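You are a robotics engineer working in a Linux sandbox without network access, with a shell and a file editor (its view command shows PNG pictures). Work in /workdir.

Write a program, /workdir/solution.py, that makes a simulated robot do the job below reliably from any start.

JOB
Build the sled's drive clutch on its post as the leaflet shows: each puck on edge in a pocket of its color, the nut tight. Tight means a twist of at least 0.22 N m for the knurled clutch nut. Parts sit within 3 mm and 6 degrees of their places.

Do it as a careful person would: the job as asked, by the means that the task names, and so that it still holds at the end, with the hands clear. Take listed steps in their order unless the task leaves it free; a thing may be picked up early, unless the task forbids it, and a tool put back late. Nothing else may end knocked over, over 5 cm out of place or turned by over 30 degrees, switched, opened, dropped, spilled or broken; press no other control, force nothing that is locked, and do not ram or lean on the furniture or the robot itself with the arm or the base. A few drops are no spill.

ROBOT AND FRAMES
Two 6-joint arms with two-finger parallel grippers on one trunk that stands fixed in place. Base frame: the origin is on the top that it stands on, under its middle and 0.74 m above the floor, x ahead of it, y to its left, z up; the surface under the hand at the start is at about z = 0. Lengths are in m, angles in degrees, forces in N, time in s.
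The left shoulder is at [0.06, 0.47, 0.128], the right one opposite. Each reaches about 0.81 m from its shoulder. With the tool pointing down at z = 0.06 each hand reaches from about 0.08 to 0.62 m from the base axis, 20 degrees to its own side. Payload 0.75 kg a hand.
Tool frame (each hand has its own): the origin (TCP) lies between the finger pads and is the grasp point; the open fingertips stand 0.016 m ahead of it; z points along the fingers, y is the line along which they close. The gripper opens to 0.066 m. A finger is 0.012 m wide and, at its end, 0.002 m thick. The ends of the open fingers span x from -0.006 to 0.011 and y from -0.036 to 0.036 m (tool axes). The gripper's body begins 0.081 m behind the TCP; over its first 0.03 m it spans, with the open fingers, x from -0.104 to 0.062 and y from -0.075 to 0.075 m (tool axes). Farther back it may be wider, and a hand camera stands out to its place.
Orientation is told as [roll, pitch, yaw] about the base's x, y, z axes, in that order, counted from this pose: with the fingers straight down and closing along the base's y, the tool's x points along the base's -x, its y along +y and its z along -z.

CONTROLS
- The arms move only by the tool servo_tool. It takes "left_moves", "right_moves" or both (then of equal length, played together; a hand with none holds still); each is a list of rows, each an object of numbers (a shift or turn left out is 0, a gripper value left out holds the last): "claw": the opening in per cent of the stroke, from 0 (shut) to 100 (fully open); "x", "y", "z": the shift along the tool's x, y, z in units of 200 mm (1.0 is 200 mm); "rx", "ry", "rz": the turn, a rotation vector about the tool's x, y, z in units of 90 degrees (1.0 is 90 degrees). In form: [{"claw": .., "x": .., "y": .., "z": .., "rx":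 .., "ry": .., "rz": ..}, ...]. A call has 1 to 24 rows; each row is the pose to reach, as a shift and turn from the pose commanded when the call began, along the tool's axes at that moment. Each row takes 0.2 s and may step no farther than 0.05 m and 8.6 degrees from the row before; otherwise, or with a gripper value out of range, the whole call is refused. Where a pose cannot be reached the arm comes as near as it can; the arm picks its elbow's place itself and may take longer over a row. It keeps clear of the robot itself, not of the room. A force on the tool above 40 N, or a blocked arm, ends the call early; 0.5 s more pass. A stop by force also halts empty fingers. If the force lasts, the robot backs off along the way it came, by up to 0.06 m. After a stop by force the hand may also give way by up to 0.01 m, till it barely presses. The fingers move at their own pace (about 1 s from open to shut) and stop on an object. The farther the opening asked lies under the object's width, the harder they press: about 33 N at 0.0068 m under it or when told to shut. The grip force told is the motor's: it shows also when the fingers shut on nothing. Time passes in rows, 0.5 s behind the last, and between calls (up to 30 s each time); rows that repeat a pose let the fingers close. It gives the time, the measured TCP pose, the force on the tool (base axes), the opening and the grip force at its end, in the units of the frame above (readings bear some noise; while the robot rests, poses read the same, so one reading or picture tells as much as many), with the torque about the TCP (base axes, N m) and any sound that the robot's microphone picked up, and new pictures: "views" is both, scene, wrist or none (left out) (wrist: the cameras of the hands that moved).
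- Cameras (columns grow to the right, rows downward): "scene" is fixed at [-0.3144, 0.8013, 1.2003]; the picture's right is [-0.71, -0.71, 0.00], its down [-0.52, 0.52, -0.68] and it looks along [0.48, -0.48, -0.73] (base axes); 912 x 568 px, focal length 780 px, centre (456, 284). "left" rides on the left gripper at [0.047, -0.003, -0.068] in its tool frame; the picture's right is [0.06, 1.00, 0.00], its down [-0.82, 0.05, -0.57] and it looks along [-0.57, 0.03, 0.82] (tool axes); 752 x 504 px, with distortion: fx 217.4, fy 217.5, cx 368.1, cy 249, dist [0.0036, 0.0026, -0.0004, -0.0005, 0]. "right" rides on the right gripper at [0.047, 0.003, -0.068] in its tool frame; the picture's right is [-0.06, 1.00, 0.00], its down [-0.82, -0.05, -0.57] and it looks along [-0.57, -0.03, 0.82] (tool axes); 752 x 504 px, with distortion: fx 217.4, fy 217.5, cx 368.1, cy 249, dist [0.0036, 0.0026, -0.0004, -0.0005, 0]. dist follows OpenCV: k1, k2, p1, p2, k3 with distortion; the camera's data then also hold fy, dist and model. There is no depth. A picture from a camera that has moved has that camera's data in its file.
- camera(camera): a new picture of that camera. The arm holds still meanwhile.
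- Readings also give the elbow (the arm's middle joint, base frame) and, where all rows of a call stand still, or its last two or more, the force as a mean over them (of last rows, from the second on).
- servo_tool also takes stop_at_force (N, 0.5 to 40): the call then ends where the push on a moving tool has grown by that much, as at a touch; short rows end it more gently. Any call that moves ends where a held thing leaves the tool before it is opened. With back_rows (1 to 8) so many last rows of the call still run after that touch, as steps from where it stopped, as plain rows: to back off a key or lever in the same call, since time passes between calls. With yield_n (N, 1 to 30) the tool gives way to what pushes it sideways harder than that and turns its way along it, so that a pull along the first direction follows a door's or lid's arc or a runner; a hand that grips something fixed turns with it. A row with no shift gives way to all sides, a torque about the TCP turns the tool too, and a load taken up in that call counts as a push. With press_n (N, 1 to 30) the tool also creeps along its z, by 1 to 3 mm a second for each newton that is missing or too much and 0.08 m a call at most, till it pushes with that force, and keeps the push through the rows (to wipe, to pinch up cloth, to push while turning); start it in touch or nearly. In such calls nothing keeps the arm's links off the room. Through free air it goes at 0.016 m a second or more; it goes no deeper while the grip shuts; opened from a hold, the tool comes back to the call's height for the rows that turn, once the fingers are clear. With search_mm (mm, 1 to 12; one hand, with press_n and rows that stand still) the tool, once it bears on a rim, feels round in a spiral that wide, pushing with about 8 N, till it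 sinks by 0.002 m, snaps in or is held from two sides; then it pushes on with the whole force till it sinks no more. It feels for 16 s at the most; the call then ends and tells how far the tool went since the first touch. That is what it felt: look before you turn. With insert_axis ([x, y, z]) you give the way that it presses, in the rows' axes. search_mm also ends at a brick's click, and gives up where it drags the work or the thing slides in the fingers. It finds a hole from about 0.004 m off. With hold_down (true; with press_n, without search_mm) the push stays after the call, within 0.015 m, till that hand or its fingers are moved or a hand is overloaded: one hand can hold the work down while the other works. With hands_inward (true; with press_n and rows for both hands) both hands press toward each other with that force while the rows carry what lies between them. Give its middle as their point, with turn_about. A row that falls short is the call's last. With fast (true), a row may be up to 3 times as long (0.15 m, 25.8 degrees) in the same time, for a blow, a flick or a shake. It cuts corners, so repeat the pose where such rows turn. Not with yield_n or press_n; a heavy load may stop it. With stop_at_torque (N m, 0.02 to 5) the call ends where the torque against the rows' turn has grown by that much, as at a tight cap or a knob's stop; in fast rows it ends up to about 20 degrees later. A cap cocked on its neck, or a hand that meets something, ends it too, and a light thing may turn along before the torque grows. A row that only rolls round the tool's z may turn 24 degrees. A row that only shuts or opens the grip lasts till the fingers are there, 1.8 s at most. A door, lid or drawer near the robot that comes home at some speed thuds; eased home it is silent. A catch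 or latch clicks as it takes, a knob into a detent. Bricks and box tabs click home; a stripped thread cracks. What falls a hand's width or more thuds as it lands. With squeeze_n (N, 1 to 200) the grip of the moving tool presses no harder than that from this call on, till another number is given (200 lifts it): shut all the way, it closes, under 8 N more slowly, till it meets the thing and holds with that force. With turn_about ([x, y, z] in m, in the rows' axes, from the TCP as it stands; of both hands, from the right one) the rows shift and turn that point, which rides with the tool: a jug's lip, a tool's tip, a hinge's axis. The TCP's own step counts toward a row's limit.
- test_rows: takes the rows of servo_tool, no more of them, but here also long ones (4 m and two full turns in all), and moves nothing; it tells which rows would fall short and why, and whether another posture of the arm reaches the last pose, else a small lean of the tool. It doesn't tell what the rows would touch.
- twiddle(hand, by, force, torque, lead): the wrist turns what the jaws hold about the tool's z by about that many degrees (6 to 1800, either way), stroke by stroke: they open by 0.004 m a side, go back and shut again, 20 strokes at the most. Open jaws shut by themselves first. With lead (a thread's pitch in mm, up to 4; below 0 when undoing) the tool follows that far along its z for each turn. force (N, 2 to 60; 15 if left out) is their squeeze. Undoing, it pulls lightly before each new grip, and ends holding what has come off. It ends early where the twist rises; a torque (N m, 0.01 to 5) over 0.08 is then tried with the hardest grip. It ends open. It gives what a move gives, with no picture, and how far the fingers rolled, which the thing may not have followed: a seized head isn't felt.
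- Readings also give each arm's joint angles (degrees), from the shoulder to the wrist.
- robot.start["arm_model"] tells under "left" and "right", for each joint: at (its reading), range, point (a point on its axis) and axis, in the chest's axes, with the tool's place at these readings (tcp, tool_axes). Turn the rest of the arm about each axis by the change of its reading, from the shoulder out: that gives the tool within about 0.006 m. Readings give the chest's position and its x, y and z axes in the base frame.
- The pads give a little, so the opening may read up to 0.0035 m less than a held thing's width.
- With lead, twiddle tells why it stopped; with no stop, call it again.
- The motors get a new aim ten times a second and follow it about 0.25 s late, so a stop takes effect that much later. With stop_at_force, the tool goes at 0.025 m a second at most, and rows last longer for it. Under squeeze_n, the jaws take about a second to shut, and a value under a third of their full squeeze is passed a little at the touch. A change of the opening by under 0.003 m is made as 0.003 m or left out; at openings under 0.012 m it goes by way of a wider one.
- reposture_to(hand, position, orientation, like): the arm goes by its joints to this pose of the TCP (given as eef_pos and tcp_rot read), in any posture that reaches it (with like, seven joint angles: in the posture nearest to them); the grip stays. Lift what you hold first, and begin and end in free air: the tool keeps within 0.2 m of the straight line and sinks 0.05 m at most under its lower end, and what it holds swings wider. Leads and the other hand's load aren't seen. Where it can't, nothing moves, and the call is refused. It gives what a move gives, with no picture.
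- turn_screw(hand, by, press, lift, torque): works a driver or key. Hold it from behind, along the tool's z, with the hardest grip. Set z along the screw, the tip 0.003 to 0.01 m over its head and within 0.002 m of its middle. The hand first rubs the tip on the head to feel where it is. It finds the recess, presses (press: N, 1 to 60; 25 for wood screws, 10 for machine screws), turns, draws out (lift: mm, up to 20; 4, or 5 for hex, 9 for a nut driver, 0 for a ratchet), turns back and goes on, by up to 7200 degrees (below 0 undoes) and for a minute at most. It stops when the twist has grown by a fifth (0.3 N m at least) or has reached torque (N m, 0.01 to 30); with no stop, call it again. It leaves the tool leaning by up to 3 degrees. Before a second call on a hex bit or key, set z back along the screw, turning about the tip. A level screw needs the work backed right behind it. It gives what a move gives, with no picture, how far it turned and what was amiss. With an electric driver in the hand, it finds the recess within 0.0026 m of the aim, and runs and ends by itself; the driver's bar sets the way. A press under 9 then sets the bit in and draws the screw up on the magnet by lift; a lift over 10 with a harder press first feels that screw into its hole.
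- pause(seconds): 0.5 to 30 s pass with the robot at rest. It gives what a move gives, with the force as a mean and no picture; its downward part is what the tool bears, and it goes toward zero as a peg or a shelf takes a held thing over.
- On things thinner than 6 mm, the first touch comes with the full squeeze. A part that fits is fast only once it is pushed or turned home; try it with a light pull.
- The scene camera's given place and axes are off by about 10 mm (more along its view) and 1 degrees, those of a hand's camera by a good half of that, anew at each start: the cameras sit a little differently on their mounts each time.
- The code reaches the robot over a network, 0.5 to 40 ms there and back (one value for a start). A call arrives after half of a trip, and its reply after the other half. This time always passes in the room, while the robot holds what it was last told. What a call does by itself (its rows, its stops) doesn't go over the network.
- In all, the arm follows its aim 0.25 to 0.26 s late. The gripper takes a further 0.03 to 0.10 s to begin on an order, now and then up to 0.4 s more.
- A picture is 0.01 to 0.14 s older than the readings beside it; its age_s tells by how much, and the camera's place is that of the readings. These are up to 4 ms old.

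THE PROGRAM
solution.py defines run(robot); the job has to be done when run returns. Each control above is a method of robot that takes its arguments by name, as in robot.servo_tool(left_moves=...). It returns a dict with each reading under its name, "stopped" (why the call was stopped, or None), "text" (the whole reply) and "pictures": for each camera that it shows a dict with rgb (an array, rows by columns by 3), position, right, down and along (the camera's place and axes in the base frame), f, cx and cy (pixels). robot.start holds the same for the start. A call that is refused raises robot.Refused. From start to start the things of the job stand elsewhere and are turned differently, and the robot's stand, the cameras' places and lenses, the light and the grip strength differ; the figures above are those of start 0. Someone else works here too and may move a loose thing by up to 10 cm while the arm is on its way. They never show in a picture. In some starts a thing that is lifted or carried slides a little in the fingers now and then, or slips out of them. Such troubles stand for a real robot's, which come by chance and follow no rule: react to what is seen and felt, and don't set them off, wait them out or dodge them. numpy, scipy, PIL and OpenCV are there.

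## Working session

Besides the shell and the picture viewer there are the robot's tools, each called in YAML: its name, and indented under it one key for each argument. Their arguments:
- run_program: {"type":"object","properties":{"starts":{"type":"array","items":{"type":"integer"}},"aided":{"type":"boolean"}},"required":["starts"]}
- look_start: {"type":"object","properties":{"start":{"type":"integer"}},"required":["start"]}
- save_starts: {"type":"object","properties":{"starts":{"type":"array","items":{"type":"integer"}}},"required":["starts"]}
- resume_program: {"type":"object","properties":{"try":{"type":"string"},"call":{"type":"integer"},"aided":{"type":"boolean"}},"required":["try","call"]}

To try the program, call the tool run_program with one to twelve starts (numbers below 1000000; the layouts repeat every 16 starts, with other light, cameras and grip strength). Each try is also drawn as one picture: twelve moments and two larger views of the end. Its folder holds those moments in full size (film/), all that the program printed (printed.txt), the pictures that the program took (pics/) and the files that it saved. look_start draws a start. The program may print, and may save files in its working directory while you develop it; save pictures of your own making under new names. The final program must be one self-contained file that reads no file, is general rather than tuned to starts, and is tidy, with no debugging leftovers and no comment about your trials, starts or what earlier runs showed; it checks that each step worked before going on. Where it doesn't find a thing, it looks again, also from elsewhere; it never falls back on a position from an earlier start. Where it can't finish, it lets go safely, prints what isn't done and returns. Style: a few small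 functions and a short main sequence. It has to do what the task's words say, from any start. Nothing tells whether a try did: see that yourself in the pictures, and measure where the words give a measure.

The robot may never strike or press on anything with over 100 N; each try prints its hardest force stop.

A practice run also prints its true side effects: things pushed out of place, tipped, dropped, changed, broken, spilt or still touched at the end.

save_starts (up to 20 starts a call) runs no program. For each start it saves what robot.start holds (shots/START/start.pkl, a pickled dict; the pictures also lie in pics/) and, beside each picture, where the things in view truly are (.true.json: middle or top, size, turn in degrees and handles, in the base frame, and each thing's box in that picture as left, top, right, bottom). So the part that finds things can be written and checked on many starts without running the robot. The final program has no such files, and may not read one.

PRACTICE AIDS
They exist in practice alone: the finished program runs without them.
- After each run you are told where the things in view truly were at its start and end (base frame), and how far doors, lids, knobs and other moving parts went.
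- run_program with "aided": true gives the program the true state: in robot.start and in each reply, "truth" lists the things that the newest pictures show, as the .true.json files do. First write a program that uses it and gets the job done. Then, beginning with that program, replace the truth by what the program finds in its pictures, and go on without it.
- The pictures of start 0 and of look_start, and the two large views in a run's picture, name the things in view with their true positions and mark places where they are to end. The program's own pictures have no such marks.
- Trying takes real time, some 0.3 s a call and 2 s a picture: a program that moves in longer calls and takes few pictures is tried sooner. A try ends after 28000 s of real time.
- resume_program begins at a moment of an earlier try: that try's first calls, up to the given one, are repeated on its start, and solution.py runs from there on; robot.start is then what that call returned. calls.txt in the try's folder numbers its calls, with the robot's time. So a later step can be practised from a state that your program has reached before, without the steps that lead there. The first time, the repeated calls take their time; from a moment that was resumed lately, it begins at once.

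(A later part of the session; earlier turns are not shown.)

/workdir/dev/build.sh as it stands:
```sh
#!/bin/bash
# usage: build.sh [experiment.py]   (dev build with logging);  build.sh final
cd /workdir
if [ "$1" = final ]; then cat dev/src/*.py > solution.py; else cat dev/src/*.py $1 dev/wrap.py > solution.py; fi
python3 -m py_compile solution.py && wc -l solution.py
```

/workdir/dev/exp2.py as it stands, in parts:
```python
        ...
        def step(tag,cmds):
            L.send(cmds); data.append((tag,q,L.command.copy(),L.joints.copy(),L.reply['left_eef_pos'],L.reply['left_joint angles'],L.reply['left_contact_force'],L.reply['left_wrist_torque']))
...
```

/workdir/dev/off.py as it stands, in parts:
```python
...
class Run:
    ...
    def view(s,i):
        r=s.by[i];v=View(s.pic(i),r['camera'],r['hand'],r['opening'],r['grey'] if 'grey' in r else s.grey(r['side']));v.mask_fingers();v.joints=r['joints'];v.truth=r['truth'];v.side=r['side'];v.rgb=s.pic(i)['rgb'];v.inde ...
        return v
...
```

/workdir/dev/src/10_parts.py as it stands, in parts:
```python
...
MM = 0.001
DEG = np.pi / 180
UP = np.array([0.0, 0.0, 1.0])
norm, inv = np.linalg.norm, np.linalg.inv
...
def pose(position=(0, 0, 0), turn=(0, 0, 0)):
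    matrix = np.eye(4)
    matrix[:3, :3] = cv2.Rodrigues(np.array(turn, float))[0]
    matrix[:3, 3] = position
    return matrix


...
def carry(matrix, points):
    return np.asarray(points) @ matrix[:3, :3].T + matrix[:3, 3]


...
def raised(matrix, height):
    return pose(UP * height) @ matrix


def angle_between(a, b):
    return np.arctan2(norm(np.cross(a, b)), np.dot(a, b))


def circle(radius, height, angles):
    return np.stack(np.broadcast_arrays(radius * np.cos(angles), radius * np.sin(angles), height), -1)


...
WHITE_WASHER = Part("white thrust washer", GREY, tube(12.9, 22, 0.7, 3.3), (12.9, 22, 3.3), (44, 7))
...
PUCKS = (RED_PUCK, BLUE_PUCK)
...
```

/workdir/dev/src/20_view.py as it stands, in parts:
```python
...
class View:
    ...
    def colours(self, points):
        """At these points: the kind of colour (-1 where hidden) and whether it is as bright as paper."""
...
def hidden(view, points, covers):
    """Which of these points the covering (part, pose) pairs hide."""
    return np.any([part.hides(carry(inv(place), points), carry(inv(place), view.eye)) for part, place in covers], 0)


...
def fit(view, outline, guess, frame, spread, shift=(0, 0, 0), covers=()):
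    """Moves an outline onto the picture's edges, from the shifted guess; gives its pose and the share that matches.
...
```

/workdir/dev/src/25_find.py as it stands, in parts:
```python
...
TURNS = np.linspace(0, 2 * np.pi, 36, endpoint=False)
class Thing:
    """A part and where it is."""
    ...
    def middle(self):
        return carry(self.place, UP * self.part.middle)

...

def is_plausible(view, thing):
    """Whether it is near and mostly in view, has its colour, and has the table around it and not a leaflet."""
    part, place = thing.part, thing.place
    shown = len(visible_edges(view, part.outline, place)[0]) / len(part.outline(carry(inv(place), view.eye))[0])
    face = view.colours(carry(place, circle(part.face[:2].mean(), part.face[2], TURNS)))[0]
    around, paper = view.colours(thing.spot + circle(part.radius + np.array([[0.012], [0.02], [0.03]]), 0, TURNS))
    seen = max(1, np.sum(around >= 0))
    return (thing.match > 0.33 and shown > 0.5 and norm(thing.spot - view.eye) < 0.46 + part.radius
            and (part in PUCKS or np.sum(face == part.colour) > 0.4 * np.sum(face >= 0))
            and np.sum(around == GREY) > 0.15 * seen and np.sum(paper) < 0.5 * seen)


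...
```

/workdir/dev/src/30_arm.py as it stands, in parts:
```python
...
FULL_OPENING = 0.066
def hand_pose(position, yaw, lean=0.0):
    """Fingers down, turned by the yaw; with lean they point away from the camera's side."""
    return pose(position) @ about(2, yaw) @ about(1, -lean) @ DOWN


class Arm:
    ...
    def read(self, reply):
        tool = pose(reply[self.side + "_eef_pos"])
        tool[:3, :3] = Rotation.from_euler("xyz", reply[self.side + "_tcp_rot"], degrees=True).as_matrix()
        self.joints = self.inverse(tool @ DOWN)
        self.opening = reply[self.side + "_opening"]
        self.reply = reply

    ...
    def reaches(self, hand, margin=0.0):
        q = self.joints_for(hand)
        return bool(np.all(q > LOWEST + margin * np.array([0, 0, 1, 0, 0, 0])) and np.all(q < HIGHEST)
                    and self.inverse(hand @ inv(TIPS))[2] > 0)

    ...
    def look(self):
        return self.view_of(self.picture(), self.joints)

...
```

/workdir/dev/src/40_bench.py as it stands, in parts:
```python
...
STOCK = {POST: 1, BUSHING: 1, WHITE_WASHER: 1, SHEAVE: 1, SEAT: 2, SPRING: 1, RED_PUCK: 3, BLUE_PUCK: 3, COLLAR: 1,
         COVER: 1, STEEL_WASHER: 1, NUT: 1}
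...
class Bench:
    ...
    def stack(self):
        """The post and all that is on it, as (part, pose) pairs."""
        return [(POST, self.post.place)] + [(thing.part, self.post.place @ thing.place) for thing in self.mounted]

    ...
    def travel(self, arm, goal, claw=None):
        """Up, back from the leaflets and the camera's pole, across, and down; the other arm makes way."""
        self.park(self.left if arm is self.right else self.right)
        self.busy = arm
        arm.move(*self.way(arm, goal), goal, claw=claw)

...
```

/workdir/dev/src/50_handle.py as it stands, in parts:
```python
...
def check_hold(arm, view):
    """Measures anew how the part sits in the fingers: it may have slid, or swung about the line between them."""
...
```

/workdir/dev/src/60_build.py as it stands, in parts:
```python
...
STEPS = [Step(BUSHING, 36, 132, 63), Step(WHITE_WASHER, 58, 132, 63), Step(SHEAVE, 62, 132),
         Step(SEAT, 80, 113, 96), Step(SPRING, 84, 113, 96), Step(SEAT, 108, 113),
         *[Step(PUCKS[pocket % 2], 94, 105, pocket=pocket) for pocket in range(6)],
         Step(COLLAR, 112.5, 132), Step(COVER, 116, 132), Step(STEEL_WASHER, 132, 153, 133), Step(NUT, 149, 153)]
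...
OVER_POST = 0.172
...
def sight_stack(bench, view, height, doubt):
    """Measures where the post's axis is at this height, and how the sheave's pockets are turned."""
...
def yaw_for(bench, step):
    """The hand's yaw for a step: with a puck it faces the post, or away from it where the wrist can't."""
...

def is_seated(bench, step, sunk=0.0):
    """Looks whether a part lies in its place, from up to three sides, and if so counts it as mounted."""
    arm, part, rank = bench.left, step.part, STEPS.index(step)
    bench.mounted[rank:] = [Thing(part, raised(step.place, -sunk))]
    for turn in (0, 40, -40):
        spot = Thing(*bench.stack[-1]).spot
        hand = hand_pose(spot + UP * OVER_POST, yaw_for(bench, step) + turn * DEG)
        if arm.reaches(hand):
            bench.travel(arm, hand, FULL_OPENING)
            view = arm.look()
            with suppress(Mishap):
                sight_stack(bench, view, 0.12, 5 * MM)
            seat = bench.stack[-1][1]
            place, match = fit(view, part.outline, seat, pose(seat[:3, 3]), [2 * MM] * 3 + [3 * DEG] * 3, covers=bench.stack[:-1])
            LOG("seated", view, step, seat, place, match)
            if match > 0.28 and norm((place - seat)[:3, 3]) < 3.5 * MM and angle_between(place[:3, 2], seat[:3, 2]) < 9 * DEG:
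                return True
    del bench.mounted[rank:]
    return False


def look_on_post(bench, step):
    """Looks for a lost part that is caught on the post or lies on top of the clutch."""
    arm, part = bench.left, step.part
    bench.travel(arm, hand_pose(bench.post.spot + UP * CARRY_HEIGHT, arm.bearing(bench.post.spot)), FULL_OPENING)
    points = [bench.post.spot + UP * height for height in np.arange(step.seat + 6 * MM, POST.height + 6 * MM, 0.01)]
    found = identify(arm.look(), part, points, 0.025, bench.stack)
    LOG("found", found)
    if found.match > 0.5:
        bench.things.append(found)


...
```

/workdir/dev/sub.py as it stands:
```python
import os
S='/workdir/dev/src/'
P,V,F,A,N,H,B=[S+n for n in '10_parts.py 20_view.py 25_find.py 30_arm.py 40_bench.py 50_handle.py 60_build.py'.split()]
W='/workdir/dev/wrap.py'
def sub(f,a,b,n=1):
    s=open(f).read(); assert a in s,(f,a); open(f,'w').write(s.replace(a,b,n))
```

View /workdir/v/a.png

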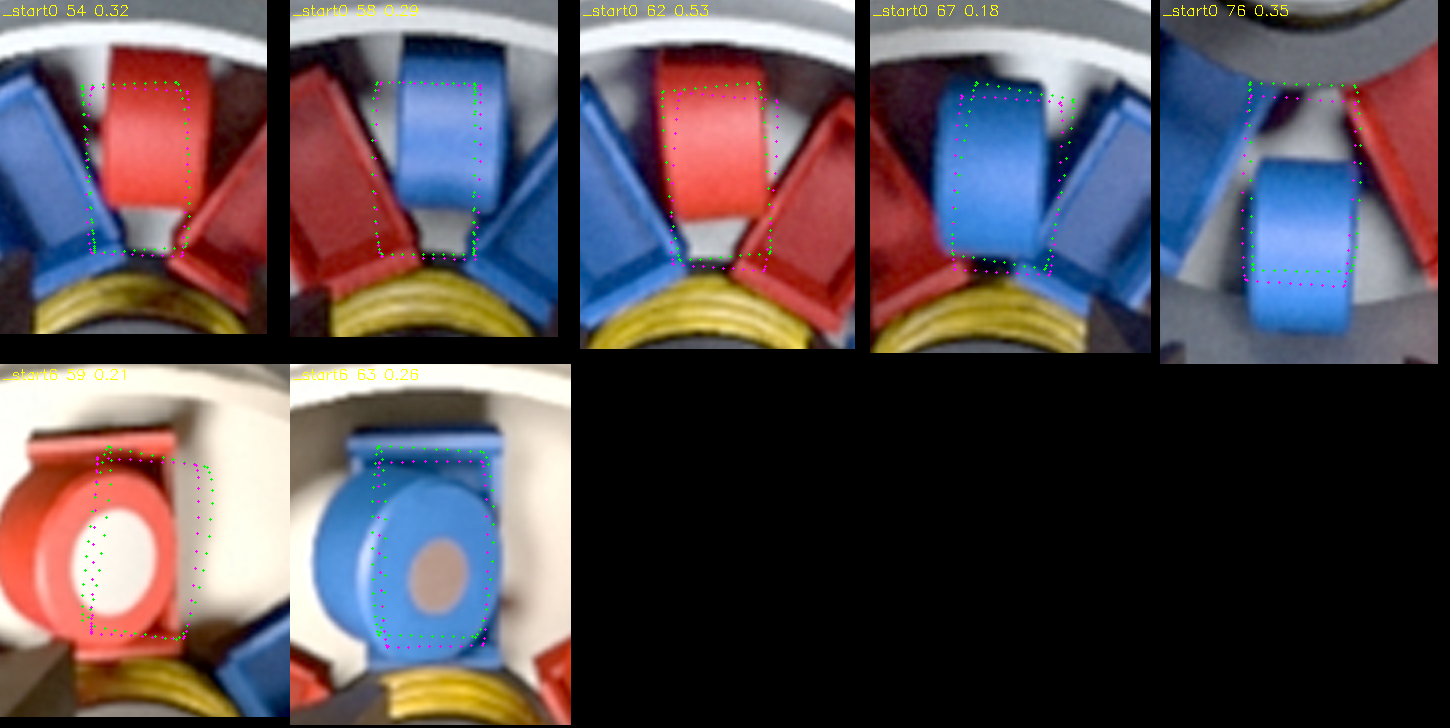

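```bash
cd /workdir/dev; python3 - <<'E'
from sub import *
sub(F,'''def is_plausible(view, thing):''','''def has_its_colour(view, thing, covers=()):
    part = thing.part
    face = carry(thing.place, circle(part.face[:2] @ (0.6, 0.4), part.face[2], TURNS))
    kinds = view.colours(face)[0]
    kinds = kinds[(kinds >= 0) & ~hidden(view, face, covers)]
    return part in PUCKS or np.sum(kinds == part.colour) > 0.4 * len(kinds)


def is_plausible(view, thing):''')
sub(F,'''    face = view.colours(carry(place, circle(part.face[:2].mean(), part.face[2], TURNS)))[0]
''','')
sub(F,'''            and (part in PUCKS or np.sum(face == part.colour) > 0.4 * np.sum(face >= 0))
            and np.sum''','''            and has_its_colour(view, thing) and np.sum''')
s=open(B).read()
a=s.index("def is_seated(");b=s.index("def look_on_post(")
s=s[:a]+'''def shows_last_part(bench, view):
    """Whether a view shows the part that was mounted last in its place."""
    with suppress(Mishap):
        sight_stack(bench, view, 0.12, 5 * MM)
    *covers, (part, seat) = bench.stack
    spread = [2 * MM, 2 * MM, (0.5 if part in PUCKS else 2) * MM] + [3 * DEG] * 3
    seen = Thing(part, *fit(view, part.outline, seat, pose(seat[:3, 3]), spread, covers=covers))
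    LOG("seated", view, seen, seat, seen.place, seen.match)
    faint = 0.25 if part is WHITE_WASHER else 0.4
    return (seen.match > (faint if has_its_colour(view, seen, covers) else 0.55)
            and norm((seen.place - seat)[:3, 3]) < 3.5 * MM and angle_between(seen.place[:3, 2], seat[:3, 2]) < 9 * DEG)


def is_seated(bench, step, sunk=0.0):
    """Looks whether a part lies in its place, from up to three sides, and if so counts it as mounted."""
    arm, rank = bench.left, STEPS.index(step)
    bench.mounted[rank:] = [Thing(step.part, raised(step.place, -sunk))]
    for turn in (0, 40, -40):
        hand = hand_pose(Thing(*bench.stack[-1]).spot + UP * OVER_POST, yaw_for(bench, step) + turn * DEG)
        if arm.reaches(hand):
            bench.travel(arm, hand, FULL_OPENING)
            if shows_last_part(bench, arm.look()):
                return True
    del bench.mounted[rank:]
    return False


'''+s[b:]
open(B,'w').write(s)
E
cat > hd1.py <<'E'
"""in-hand checks on old pictures"""
from off import *
import re,collections
P={p.name:p for p in STOCK};R=collections.defaultdict(list)
class A: holds=True
for f in sorted(glob.glob('/workdir/runs/01[89]_*')):
    r=Run(f);o=[]
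    for tag,i,n,pl in r.d['events']:
        if tag!='held': continue
        v=r.view(i);part=P[n];a=A();a.held=Thing(part,inv(v.hand)@pl);a.held.place[1,3]-=a.held.middle[1];b=a.held.place.copy()
        T=[t for t in v.truth if all(x in t['name'] for x in n.split())]
        if not T: continue
        t=min(T,key=lambda t:norm(np.array(t['centre'])-pl[:3,3]));got=[]
        LOG=lambda tag,*x:got.append(x[-1])
        import off;off.LOG=LOG
        try: check_hold(a,v)
        except Mishap: pass
        new=Thing(part,v.hand@a.held.place);tilt=np.arccos(min(1,abs(new.place[2,2])))/DEG
        if part in PUCKS: R['puck'].append(((pl[2,3]-t['centre'][2])*1e3,(new.middle[2]-t['centre'][2])*1e3,got[0]));o.append('%.0f>%.0f/%.2f'%R['puck'][-1])
        else:
            R[n].append((tilt-t['tilt'],got[0]))
            if t['tilt']>7 or tilt>7 or got[0]<.36: o.append('[#%d %s %d true %d m%.2f]'%(i,n[:9],tilt,t['tilt'],got[0]))
    print(f[-11:],' '.join(o))
for k,a in R.items(): a=np.array(a);print(k,len(a),a.mean(0),a.std(0))
E
python3 hd1.py
```

```text
/018_start0 2>1/0.56 3>3/0.55 3>2/0.61 -0>4/0.42 3>2/0.71 2>1/0.65
/018_start1 
/018_start3 2>-0/0.67 1>1/0.43 -0>-2/0.53 3>2/0.60 2>2/0.52 0>3/0.36
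/018_start4 1>2/0.51 2>0/0.52 3>3/0.59 1>-1/0.35 3>1/0.67 2>1/0.47
/018_start6 [#25 white thr 10 true 11 m0.38] [#39 black spr 14 true 15 m0.32] 2>2/0.41 1>-1/0.48
/018_start7 [#25 white thr 4 true 7 m0.29] 3>2/0.46 -1>0/0.52 1>-1/0.63 4>2/0.57 3>-0/0.59 -1>1/0.39
019_start10 [#25 white thr 12 true 12 m0.46] 2>-3/0.46 1>1/0.54 2>1/0.64 2>0/0.52 3>4/0.46 2>-1/0.58 2>2/0.41 2>2/0.56
019_start11 [#48 black spr 0 true 5 m0.35] 4>1/0.60 3>2/0.57 4>6/0.54 2>-1/0.58 3>2/0.35 1>-2/0.47 2>3/0.54
019_start12 [#27 white thr 16 true 2 m0.42] [#31 sliding s 14 true 12 m0.32] [#41 black spr 9 true 1 m0.39] 10>7/0.30 1>-2/0.38 2>2/0.53 1>-0/0.66 2>2/0.58 3>2/0.63 1>1/0.54 [#101 steel was 13 true 19 m0.43]
019_start13 [#25 white thr 88 true 89 m0.51]
019_start14 
019_start15 [#36 black spr 6 true 6 m0.32] 0>-1/0.44 2>2/0.23 1>1/0.56 -1>-1/0.27 2>-0/0.39
019_start17 [#31 sliding s 3 true 14 m0.26] 2>1/0.54 3>2/0.61 2>2/0.60 2>1/0.47
019_start21 [#35 black spr 13 true 13 m0.36] 0>-1/0.48 1>3/0.37
/019_start8 3>1/0.46 3>2/0.55 -12>-2/0.59 2>3/0.52 2>-0/0.50 1>-0/0.28 [#97 clutch nu 0 true 179 m0.58] [#98 clutch nu 3 true 177 m0.58]
/019_start9 
bronze bushing 48 [-0.03  0.6 ] [0.85 0.06]
white thrust washer 48 [0.17 0.55] [2.35 0.11]
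sliding sheave 43 [-0.11  0.63] [1.72 0.08]
black spring seat 81 [0.56 0.51] [1.45 0.1 ]
clutch spring 36 [-0.21  0.56] [0.78 0.07]
puck 65 [1.77 1.08 0.51] [2.35 1.78 0.1 ]
stepped collar 24 [-0.19  0.66] [0.6  0.03]
clutch cover 24 [-0.12  0.56] [0.41 0.03]
steel washer 24 [-0.16  0.59] [1.37 0.07]
clutch nut 14 [-25.27   0.66] [61.67  0.05]
```

```bash
cd /workdir
dev/build.sh
```

```text
1589 solution.py
```

run_program:
  starts: [8,9,12,15]
  aided: true

```text
start 8: the program ran to its end; ended at 1646 s after 792 calls; force stops 0; side effects: none; picture: runs/022_start8/film.png
truly, at the start (base frame, m): bronze bushing middle [0.201, 0.129, 0.011], turned 5.0 degrees; white thrust washer middle [0.514, 0.055, 0.016], turned -86.0 degrees; sliding sheave middle [0.356, 0.458, 0.026], turned 4.0 degrees; black spring seat middle [0.515, -0.03, 0.016], turned -90.0 degrees; black spring seat middle [0.515, -0.105, 0.016], turned -90.0 degrees; yellow clutch spring middle [0.24, 0.247, 0.012], turned -73.0 degrees; red clutch puck middle [0.305, 0.045, 0.019], turned -180.0 degrees; blue clutch puck middle [0.305, -0.051, 0.019], turned -180.0 degrees; red clutch puck middle [0.305, -0.003, 0.019], turned -180.0 degrees; blue clutch puck middle [0.305, -0.147, 0.019], turned -180.0 degrees; red clutch puck middle [0.305, -0.099, 0.019], turned -180.0 degrees; blue clutch puck middle [0.305, -0.195, 0.019], turned -180.0 degrees; stepped steel collar middle [0.42, 0.037, 0.009], turned -2.0 degrees; clutch cover middle [0.536, 0.567, 0.008], turned 97.0 degrees; steel clutch washer middle [0.515, -0.175, 0.016], turned -90.0 degrees; knurled clutch nut middle [0.137, 0.07, 0.008], turned -105.0 degrees
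truly, at the end (base frame, m): bronze bushing middle [0.35, 0.18, 0.047], turned 45.0 degrees; sliding sheave middle [0.35, 0.18, 0.088], turned -44.0 degrees; clutch cover middle [0.35, 0.18, 0.124], turned 20.0 degrees; steel clutch washer middle [0.35, 0.179, 0.134], turned -165.0 degrees; knurled clutch nut middle [0.35, 0.18, 0.144], turned -138.0 degrees; wheel middle [0.35, -0.68, 0.17], turned -90.0 degrees; wheel middle [0.35, -0.68, 0.104], turned -90.0 degrees; cracked wheel middle [0.45, -0.42, 0.022], turned -90.0 degrees; wheel middle [0.35, -0.68, 0.038], turned -90.0 degrees
Mishap: the white thrust washer has caught on the post
Mishap: the sliding sheave doesn't show in the fingers
The clutch is built and its nut is tight.
cpu 81 calls 792 time 1646 checkpoint [16]

start 9: the program ran to its end; ended at 2031 s after 953 calls; force stops 0; side effects: none; picture: runs/022_start9/film.png
truly, at the start (base frame, m): bronze bushing middle [0.151, 0.024, 0.011], turned 161.0 degrees; white thrust washer middle [0.415, -0.055, 0.016], turned -90.0 degrees; sliding sheave middle [0.096, 0.246, 0.026], turned -4.0 degrees; black spring seat middle [0.416, -0.123, 0.016], turned -89.0 degrees; black spring seat middle [0.415, -0.205, 0.016], turned -90.0 degrees; yellow clutch spring middle [0.143, 0.113, 0.012], turned 101.0 degrees; red clutch puck middle [0.205, -0.055, 0.019], turned -180.0 degrees; blue clutch puck middle [0.205, -0.151, 0.019], turned -180.0 degrees; red clutch puck middle [0.205, -0.103, 0.019], turned -180.0 degrees; blue clutch puck middle [0.205, -0.247, 0.019], turned -180.0 degrees; red clutch puck middle [0.205, -0.199, 0.019], turned -180.0 degrees; blue clutch puck middle [0.205, -0.295, 0.019], turned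 -180.0 degrees; stepped steel collar middle [0.505, -0.194, 0.009], turned -74.0 degrees; clutch cover middle [0.346, 0.467, 0.008], turned 169.0 degrees; steel clutch washer middle [0.415, -0.275, 0.016], turned -90.0 degrees; knurled clutch nut middle [0.276, -0.361, 0.008], turned 104.0 degrees
truly, at the end (base frame, m): sliding sheave middle [0.25, 0.079, 0.088], turned -6.0 degrees; clutch cover middle [0.25, 0.079, 0.124], turned 84.0 degrees; steel clutch washer middle [0.25, 0.08, 0.134], turned -175.0 degrees; knurled clutch nut middle [0.25, 0.08, 0.144], turned 146.0 degrees; cracked wheel middle [0.35, -0.52, 0.022], turned -90.0 degrees; wheel middle [0.25, -0.78, 0.17], turned -90.0 degrees; axle spacer middle [0.25, -0.78, 0.137], turned -90.0 degrees; wheel middle [0.25, -0.78, 0.104], turned -90.0 degrees; axle leaflet middle [0.564, -0.61, 0.133], turned -90.0 degrees; axle spacer middle [0.25, -0.78, 0.071], turned -90.0 degrees; clutch leaflet middle [0.562, 0.182, 0.133], turned -91.0 degrees; wheel middle [0.25, -0.78, 0.038], turned -90.0 degrees
Mishap: the black spring seat has caught on the post
Mishap: the black spring seat isn't where it was
Mishap: the black spring seat has swung in the fingers
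The clutch is built and its nut is tight.
cpu 111 calls 953 time 2031 checkpoint [16]

start 12: the program ran to its end; ended at 891 s after 375 calls; force stops 0; side effects: none; picture: runs/022_start12/film.png
truly, at the start (base frame, m): bronze bushing middle [0.398, 0.18, 0.011], turned 49.0 degrees; white thrust washer middle [0.515, -0.055, 0.016], turned -90.0 degrees; sliding sheave middle [0.243, 0.301, 0.026], turned -69.0 degrees; black spring seat middle [0.515, -0.13, 0.016], turned -90.0 degrees; black spring seat middle [0.515, -0.205, 0.016], turned -90.0 degrees; yellow clutch spring middle [0.5, 0.143, 0.012], turned -11.0 degrees; red clutch puck middle [0.305, -0.055, 0.019], turned -180.0 degrees; blue clutch puck middle [0.305, -0.151, 0.019], turned -180.0 degrees; red clutch puck middle [0.305, -0.103, 0.019], turned -180.0 degrees; blue clutch puck middle [0.305, -0.247, 0.019], turned -180.0 degrees; red clutch puck middle [0.305, -0.199, 0.019], turned -180.0 degrees; blue clutch puck middle [0.305, -0.295, 0.019], turned -180.0 degrees; stepped steel collar middle [0.678, -0.33, 0.009], turned -5.0 degrees; clutch cover middle [0.584, 0.466, 0.008], turned -146.0 degrees; steel clutch washer middle [0.515, -0.275, 0.016], turned -90.0 degrees; knurled clutch nut middle [0.445, -0.035, 0.008], turned -87.0 degrees
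truly, at the end (base frame, m): sliding sheave middle [0.35, 0.079, 0.088], turned -79.0 degrees; black spring seat middle [0.35, 0.079, 0.082], turned -11.0 degrees; black spring seat middle [0.515, -0.205, 0.016], turned -90.0 degrees; yellow clutch spring middle [0.349, 0.079, 0.096], turned -118.0 degrees; red clutch puck middle [0.305, -0.055, 0.019], turned -180.0 degrees; blue clutch puck middle [0.305, -0.151, 0.019], turned -180.0 degrees; red clutch puck middle [0.305, -0.103, 0.019], turned -180.0 degrees; blue clutch puck middle [0.305, -0.247, 0.019], turned -180.0 degrees; red clutch puck middle [0.305, -0.199, 0.019], turned -180.0 degrees; blue clutch puck middle [0.305, -0.295, 0.019], turned -180.0 degrees; stepped steel collar middle [0.678, -0.33, 0.009], turned -5.0 degrees; clutch cover middle [0.584, 0.466, 0.008], turned -146.0 degrees; steel clutch washer middle [0.515, -0.275, 0.016], turned -90.0 degrees; knurled clutch nut middle [0.445, -0.035, 0.008], turned -87.0 degrees; cracked wheel middle [0.45, -0.52, 0.022], turned -90.0 degrees; wheel middle [0.35, -0.78, 0.17], turned -90.0 degrees
Mishap: the black spring seat isn't between the fingers
Mishap: the black spring seat isn't between the fingers
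Mishap: the black spring seat isn't where it was
Mishap: the black spring seat isn't where it was
Mishap: the black spring seat isn't where it was
Mishap: the black spring seat isn't between the fingers
Mishap: the black spring seat isn't between the fingers
Mishap: the black spring seat isn't between the fingers
Mishap: the black spring seat isn't between the fingers
Mishap: the black spring seat isn't between the fingers
Mishap: the black spring seat isn't between the fingers
Stopped, because a step went wrong again and again. Not done: black spring seat, red puck, blue puck, red puck, blue puck, red puck, blue puck, stepped collar, clutch cover, steel washer, clutch nut, tightening the nut.
cpu 127 calls 375 time 891 checkpoint [5]

start 15: the program ran to its end; ended at 1080 s after 286 calls; force stops 1, the hardest at 43 N; side effects: none; picture: runs/022_start15/film.png
truly, at the start (base frame, m): bronze bushing middle [0.402, 0.093, 0.011], turned -67.0 degrees; white thrust washer middle [0.515, 0.045, 0.016], turned -90.0 degrees; sliding sheave middle [0.256, 0.43, 0.026], turned -85.0 degrees; black spring seat middle [0.515, -0.03, 0.016], turned -90.0 degrees; black spring seat middle [0.515, -0.105, 0.016], turned -90.0 degrees; yellow clutch spring middle [0.511, 0.16, 0.012], turned 26.0 degrees; red clutch puck middle [0.305, 0.045, 0.019], turned -180.0 degrees; blue clutch puck middle [0.305, -0.051, 0.019], turned -180.0 degrees; red clutch puck middle [0.305, -0.003, 0.019], turned -180.0 degrees; blue clutch puck middle [0.305, -0.147, 0.019], turned -180.0 degrees; red clutch puck middle [0.305, -0.099, 0.019], turned -180.0 degrees; blue clutch puck middle [0.305, -0.195, 0.019], turned -180.0 degrees; stepped steel collar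 middle [0.391, -0.005, 0.009], turned 54.0 degrees; clutch cover middle [0.595, 0.542, 0.008], turned -148.0 degrees; steel clutch washer middle [0.515, -0.175, 0.016], turned -90.0 degrees; knurled clutch nut middle [0.223, -0.013, 0.008], turned -136.0 degrees
truly, at the end (base frame, m): bronze bushing middle [0.35, 0.18, 0.047], turned -60.0 degrees; white thrust washer middle [0.35, 0.177, 0.126], turned -73.0 degrees; sliding sheave middle [0.37, 0.113, 0.068], turned -82.0 degrees; black spring seat middle [0.515, -0.03, 0.016], turned -90.0 degrees; black spring seat middle [0.515, -0.105, 0.016], turned -90.0 degrees; yellow clutch spring middle [0.511, 0.16, 0.012], turned 26.0 degrees; red clutch puck middle [0.305, 0.045, 0.019], turned -180.0 degrees; blue clutch puck middle [0.112, -0.02, 0.014], turned 114.0 degrees; red clutch puck middle [0.305, -0.003, 0.019], turned -180.0 degrees; blue clutch puck middle [0.305, -0.147, 0.019], turned -180.0 degrees; red clutch puck middle [0.305, -0.099, 0.019], turned -180.0 degrees; blue clutch puck middle [0.305, -0.195, 0.019], turned -180.0 degrees; stepped steel collar middle [0.391, -0.005, 0.009], turned 54.0 degrees; clutch cover middle [0.149, 0.117, 0.008], turned 110.0 degrees; steel clutch washer middle [0.515, -0.175, 0.016], turned -90.0 degrees; knurled clutch nut middle [0.223, -0.013, 0.008], turned -136.0 degrees
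Mishap: the left arm was stopped in row 12 (left hand): the held thing left the tool
Mishap: the left arm was stopped in row 14 (left hand): the force on the tool passed its limit at 43 N (the readings are from after the stop)
Mishap: the sliding sheave isn't where it was
Mishap: the left arm was stopped in row 7 (left hand): the arm was blocked (hand on something outside)
Mishap: the left arm was stopped in row 7 (left hand): the arm was blocked (hand on something outside)
Stopped, because the sliding sheave can't be found. Not done: sliding sheave, black spring seat, clutch spring, black spring seat, red puck, blue puck, red puck, blue puck, red puck, blue puck, stepped collar, clutch cover, steel washer, clutch nut, tightening the nut.
cpu 503 calls 286 time 1080 checkpoint [2]
```

```bash
cd /workdir; cat dev/ctx.sh; echo; grep -v -e '^  stack' runs/022_start15/dev.txt | sed -n 1,75p | cut -c1-200
```

```text
#!/bin/bash
# ctx.sh RUNDIR [before] [after]: the log around each mishap and at the end
grep -v '^    \|^  File\|changed by as much' /workdir/runs/$1/dev.txt | grep -B${2:-4} -A${3:-3} 'MISHAP\|Traceback' | cut -c1-190

  seen #17 clutch cover [609.5 524.9   1.1] tilt 0 m0.61 TRUE [595 542] z0 tilt0
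  gripped left [ 3.9 -0.   5.8] open 50.6 tipz 8.1 lean 30 F33
  aside left [150.  110.    7.6] got [150.6 108.5   8.6] [-1.2  0.6 -4.7]
  seen #18 blue puck [294.8 -56.5  16.7] tilt 90 m0.46 TRUE [305 -51] z19 tilt90
  gripped right [-0.6  0.   2.1] open 15.0 tipz 18.2 lean 30 F32
  aside right [105.  -10.   15.9] got [105.4  -7.5  11.1] [-0.2 -1.2 -1.2]
  checkpoint ===== 0 call 82 t 207
  seen #19 bronze bushing [405.5  79.3  -1.3] tilt 1 m0.63 TRUE [402  93] z0 tilt0
  gripped left [-0.5 -0.1 13. ] open 35.2 tipz 11.8 lean 0 F32
  held #20 shift [ 1.2  0.2 -2.6] turn [-0.4 -0.2 -0. ] m0.62 open 35.2
  sighted [ 19.5 -20.6] z176.2 tilt [-0.6  0. ] TRUE [ 20. -20.] z174 tilt1
  held #21 shift [-0.1  0.1  0.1] turn [-0.4 -0.  -0. ] m0.62 open 35.2
  sighted [0.5 0.5] z140.3 tilt [-0.6  0. ] TRUE [ 1. -0.] z139 tilt1
  settled [-0.2 -0.4] z137.4 tilt [-0.2 -0.3] call 104
  through [ 0.8 -0.6] z125.1 tilt [ 0.8 -1.6] TRUE [ 1. -1.] z122 tilt4
  held #22 shift [0.1 0.  1.5] turn [0.  1.6 0. ] m0.52 open 35.2
  low [ 0.2 -0.1] z54.0 tilt [-0.  0.] call 107
  seated #23 bronze bushing [ 0.  -0.   1.2] a1 m0.78 TRUE [350 180] z36 tilt0
  checkpoint ===== 1 call 112 t 271
  seen #24 white thrust washer [516.4  29.2  15.5] tilt 0 m0.70 TRUE [515  45] z14 tilt0
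  gripped left [-0.6 -0.  -1.4] open 42.7 tipz 14.0 lean 20 F33
  held #25 shift [ 0.   0.1 -0.2] turn [ 0.3  0.3 -0.1] m0.60 open 42.7
  sighted [ 21.2 -21.4] z175.2 tilt [0.1 0.2] TRUE [ 22. -21.] z174 tilt0
  held #26 shift [-0.3 -0.   0.5] turn [ 0.2 -0.8 -0.1] m0.50 open 42.7
  sighted [-0.2 -1. ] z140.8 tilt [-0.6  1. ] TRUE [-0. -1.] z140 tilt0
  settled [-0.1  0.5] z138.2 tilt [-0.1  0.6] call 124
  through [ 0.4 -0. ] z128.1 tilt [ 0.8 -0.3] TRUE [ 1. -0.] z123 tilt7
  held #27 shift [ 1.  -0.3 -1.8] turn [-0.   5.9  0. ] m0.47 open 42.7
   !! 127 servo_tool stopped in row 12 (left hand): the held thing left the tool; the commanded pose is now the measured one []
  MISHAP 127 the left arm was stopped in row 12 (left hand): the held thing left the tool
  seated #28 white thrust washer [-0.3 -2.2 -0.8] a1 m0.32 TRUE [353 182] z106 tilt43
  checkpoint ===== 2 call 133 t 312
  seen #29 sliding sheave [267.1 422.    1.1] tilt 0 m0.71 TRUE [256 430] z0 tilt0
  gripped left [ 1.3 -0.  34.4] open 37.4 tipz 35.5 lean 0 F32
  held #30 shift [-0.   0.2 -0.2] turn [-0.1  0.1  0. ] m0.61 open 37.4
  sighted [ 20.9 -21.7] z169.8 tilt [ 0.2 -0.4] TRUE [ 21. -21.] z168 tilt0
  held #31 shift [ 0.6 -0.  -0. ] turn [ 0.   0.9 -0. ] m0.62 open 37.4
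  sighted [ 1.  -0.8] z135.6 tilt [ 0.8 -0.9] TRUE [ 1. -1.] z133 tilt1
  settled [ 0.8 -0.6] z135.9 tilt [ 0.8 -0.9] call 150
  through [ 1.3 -1.2] z135.6 tilt [ 0.9 -1. ] TRUE [ 1. -1.] z133 tilt1
  held #32 shift [ 0.  -0.2 -0.1] turn [ 0.2 -0.  -0. ] m0.62 open 37.4
   !! 153 servo_tool stopped in row 14 (left hand): the force on the tool passed its limit at 43 N (the readings are from after the []
  MISHAP 153 the left arm was stopped in row 14 (left hand): the force on the tool passed its limit at 43 N (the readings are from after the stop)
   !! 154 reposture_to None []
   !! 155 reposture_to None []
   !! 156 servo_tool None []
  held #33 shift [-5.5 -0.2 -5.2] turn [ 0.5 -0.1 -0. ] m0.15 open 37.0
   !! 158 servo_tool None []
   !! 159 servo_tool None []
   !! 160 servo_tool None []
   !! 161 servo_tool None []
   !! 162 servo_tool None []
   !! 163 servo_tool None []
   !! 164 servo_tool None []
   !! 165 servo_tool None []
   !! 166 servo_tool None []
   !! 167 servo_tool None []
  aside left [420.  380.   34.2] got [420.4 379.1  24.5] [-2.5 -0.1 -6.6]
   !! 168 servo_tool None []
   !! 169 servo_tool None []
   !! 170 servo_tool None []
   !! 171 servo_tool None []
  seen #34 sliding sheave [415.6 382.9   4.3] tilt 0 m0.11 TRUE [407 393] z53 tilt1
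  MISHAP 172 the sliding sheave isn't where it was
   !! 173 reposture_to None []
   !! 174 reposture_to None []
   !! 175 servo_tool None []
   !! 176 servo_tool None []
   !! 177 servo_tool None []
   !! 179 servo_tool None []
   !! 181 servo_tool None []
   !! 183 servo_tool None []
   !! 185 servo_tool None []
   !! 187 servo_tool None []
   !! 189 servo_tool None []
```

```bash
cd /workdir; grep -v -e '^  stack' runs/022_start12/dev.txt | sed -n '/===== 5/,$p' | head -40 | cut -c1-170; echo; grep -v -e '^  stack' runs/022_start8/dev.txt | sed -n '/===== 1 /,/===== 3/p' | cut -c1-150
```

```text
  checkpoint ===== 5 call 261 t 595
  seen #50 black spring seat [ 508.5 -201.3   42.6] tilt 88 m0.69 TRUE [ 515 -205] z14 tilt0
  seen #51 black spring seat [ 518.7 -211.6   14.8] tilt 0 m0.65 TRUE [ 515 -205] z14 tilt0
  seen #52 black spring seat [ 508.3 -202.5   45. ] tilt 89 m0.72 TRUE [ 515 -205] z14 tilt0
  seen #53 black spring seat [ 518.3 -211.4   15.2] tilt 0 m0.67 TRUE [ 515 -205] z14 tilt0
  seen #54 black spring seat [ 508.4 -232.4   26.6] tilt 89 m0.67 TRUE [ 515 -205] z14 tilt0
  seen #55 black spring seat [ 512.4 -230.    27. ] tilt 45 m0.30 TRUE [ 515 -205] z14 tilt0
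  MISHAP 281 the black spring seat isn't where it was
  found #56 black spring seat [ 519.3 -208.9   15.2] tilt 0 m0.59 TRUE [ 515 -205] z14 tilt0
  seen #57 black spring seat [ 508.6 -228.5   27.6] tilt 89 m0.68 TRUE [ 515 -205] z14 tilt0
  seen #58 black spring seat [ 521.5 -212.5   11.3] tilt 90 m0.28 TRUE [ 515 -205] z14 tilt0
  MISHAP 293 the black spring seat isn't where it was
  found #59 black spring seat [ 558.8 -106.2   20.3] tilt 47 m0.65 TRUE [ 515 -205] z14 tilt0
  seen #60 black spring seat [ 559.3 -121.5   20.9] tilt 51 m0.41 TRUE [ 515 -205] z14 tilt0
  seen #61 black spring seat [ 554.8 -138.8   27.3] tilt 52 m0.39 TRUE [ 515 -205] z14 tilt0
  seen #62 black spring seat [ 556.8 -124.4   26.5] tilt 55 m0.76 TRUE [ 515 -205] z14 tilt0
  MISHAP 310 the black spring seat isn't between the fingers
  seen #63 black spring seat [ 557.2 -135.5   26. ] tilt 56 m0.78 TRUE [ 515 -205] z14 tilt0
  MISHAP 321 the black spring seat isn't between the fingers
  seen #64 black spring seat [ 558.2 -138.    25.1] tilt 56 m0.77 TRUE [ 515 -205] z14 tilt0
  MISHAP 333 the black spring seat isn't between the fingers
  seen #65 black spring seat [ 559.3 -137.5   23.7] tilt 56 m0.76 TRUE [ 515 -205] z14 tilt0
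  MISHAP 344 the black spring seat isn't between the fingers
  seen #66 black spring seat [ 560.5 -136.9   21.4] tilt 55 m0.80 TRUE [ 515 -205] z14 tilt0
  MISHAP 357 the black spring seat isn't between the fingers
  seen #67 black spring seat [ 561.6 -142.1   20.4] tilt 56 m0.75 TRUE [ 515 -205] z14 tilt0
  MISHAP 368 the black spring seat isn't between the fingers

  checkpoint ===== 1 call 58 t 153
  seen #22 white thrust washer [516.1  47.7  15.7] tilt 0 m0.70 TRUE [514  55] z14 tilt0
  gripped left [-1.3  0.  -3.5] open 42.8 tipz 12.0 lean 20 F33
  held #23 shift [-0.9  0.  -0. ] turn [-0.3 -0.4  0.1] m0.65 open 42.8
  sighted [ 20.3 -21.3] z173.0 tilt [-0.8  0.1] TRUE [ 21. -21.] z171 tilt0
  held #24 shift [0. 0. 0.] turn [ 0.  -0.1 -0. ] m0.60 open 42.8
  sighted [0.3 0.1] z139.7 tilt [-0.1  0.3] TRUE [ 1. -0.] z138 tilt1
  settled [ 0.2 -0.3] z138.5 tilt [-0.   0.2] call 73
  through [ 0.4 -1.1] z126.9 tilt [ 1.1 -0.7] TRUE [ 1. -1.] z117 tilt18
  held #25 shift [ 2.2 -0.1 -3.4] turn [-0.3 17.1  0.1] m0.42 open 42.8
  MISHAP 75 the white thrust washer has caught on the post
  held #26 shift [-1.7  0.   2.9] turn [ 0.2 -1.4 -0.1] m0.49 open 42.8
  aside left [405.  320.    2.8] got [405.7 319.9   4.4] [2.2 0.  1.5]
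  seen #27 white thrust washer [407.8 319.5   1.6] tilt 1 m0.74 TRUE [402 325] z0 tilt0
  gripped left [ 0.9 -0.   0.1] open 42.3 tipz 1.6 lean 0 F32
  held #28 shift [-0.6  0.1 -0.1] turn [ 0.4 -0.3  0. ] m0.67 open 42.2
  sighted [ 22.5 -22.1] z171.2 tilt [0.2 0.4] TRUE [ 23. -21.] z169 tilt1
  held #29 shift [ 0.3 -0.1 -0.4] turn [-0.4  0.3 -0. ] m0.61 open 42.2
  sighted [-0.6  0.4] z138.9 tilt [ 0.  -0.4] TRUE [-0. -0.] z137 tilt2
  settled [ 0.1 -0.6] z137.8 tilt [-0.1 -0.2] call 109
  through [-0.   0.1] z123.5 tilt [ 1.4 -1.9] TRUE [-0. -0.] z120 tilt6
  held #30 shift [ 0.  -0.   0.6] turn [-0.2  0.2 -0. ] m0.40 open 42.2
  low [-0.2  0.5] z63.4 tilt [ 0.1 -0.1] call 112
  seated #31 white thrust washer [-0.6  1.5  0.3] a1 m0.40 TRUE [350 180] z58 tilt0
  checkpoint ===== 2 call 117 t 268
  seen #32 sliding sheave [363.6 453.1   1.4] tilt 0 m0.74 TRUE [356 458] z0 tilt0
  gripped left [ 1.1  0.1 35.5] open 37.2 tipz 36.8 lean 0 F33
  held #33 shift [ 1.5 -0.1  7.4] turn [ 0.1  0.4 -0. ] m0.26 open 37.1
  MISHAP 128 the sliding sheave doesn't show in the fingers
  held #34 shift [ 1.4 -0.1  7.5] turn [ 0.   0.4 -0. ] m0.27 open 37.1
  aside left [420.  380.   35.5] got [422.7 379.1  47.5] [ 1.1 -0.7 -3.5]
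  seen #35 sliding sheave [421.8 379.5   1. ] tilt 0 m0.74 TRUE [415 385] z0 tilt0
  gripped left [ 1.   0.2 35.5] open 37.1 tipz 36.5 lean 0 F32
  held #36 shift [ 0.   0.1 -0.2] turn [ 0.1  0.1 -0. ] m0.59 open 37.1
  sighted [ 21.5 -20.9] z169.6 tilt [ 0.2 -0.3] TRUE [ 22. -20.] z168 tilt0
  held #37 shift [ 0. -0.  0.] turn [-0.  0.  0.] m0.62 open 37.1
  sighted [-0.1  0.4] z133.6 tilt [ 0.4 -0.6] TRUE [-0.  1.] z132 tilt1
  settled [-0.1  0.4] z136.9 tilt [ 0.1 -0.2] call 154
  through [ 1.  -0.6] z128.4 tilt [ 0.8 -0.9] TRUE [ 1. -0.] z126 tilt1
  held #38 shift [ 0.  0. -0.] turn [ 0.  0. -0.] m0.62 open 37.1
  low [ 0.9 -0.8] z62.8 tilt [-0.4  0.2] call 157
  seated #39 sliding sheave [ 0.3 -0.   0.1] a0 m0.73 TRUE [350 179] z62 tilt0
  checkpoint ===== 3 call 162 t 352
```

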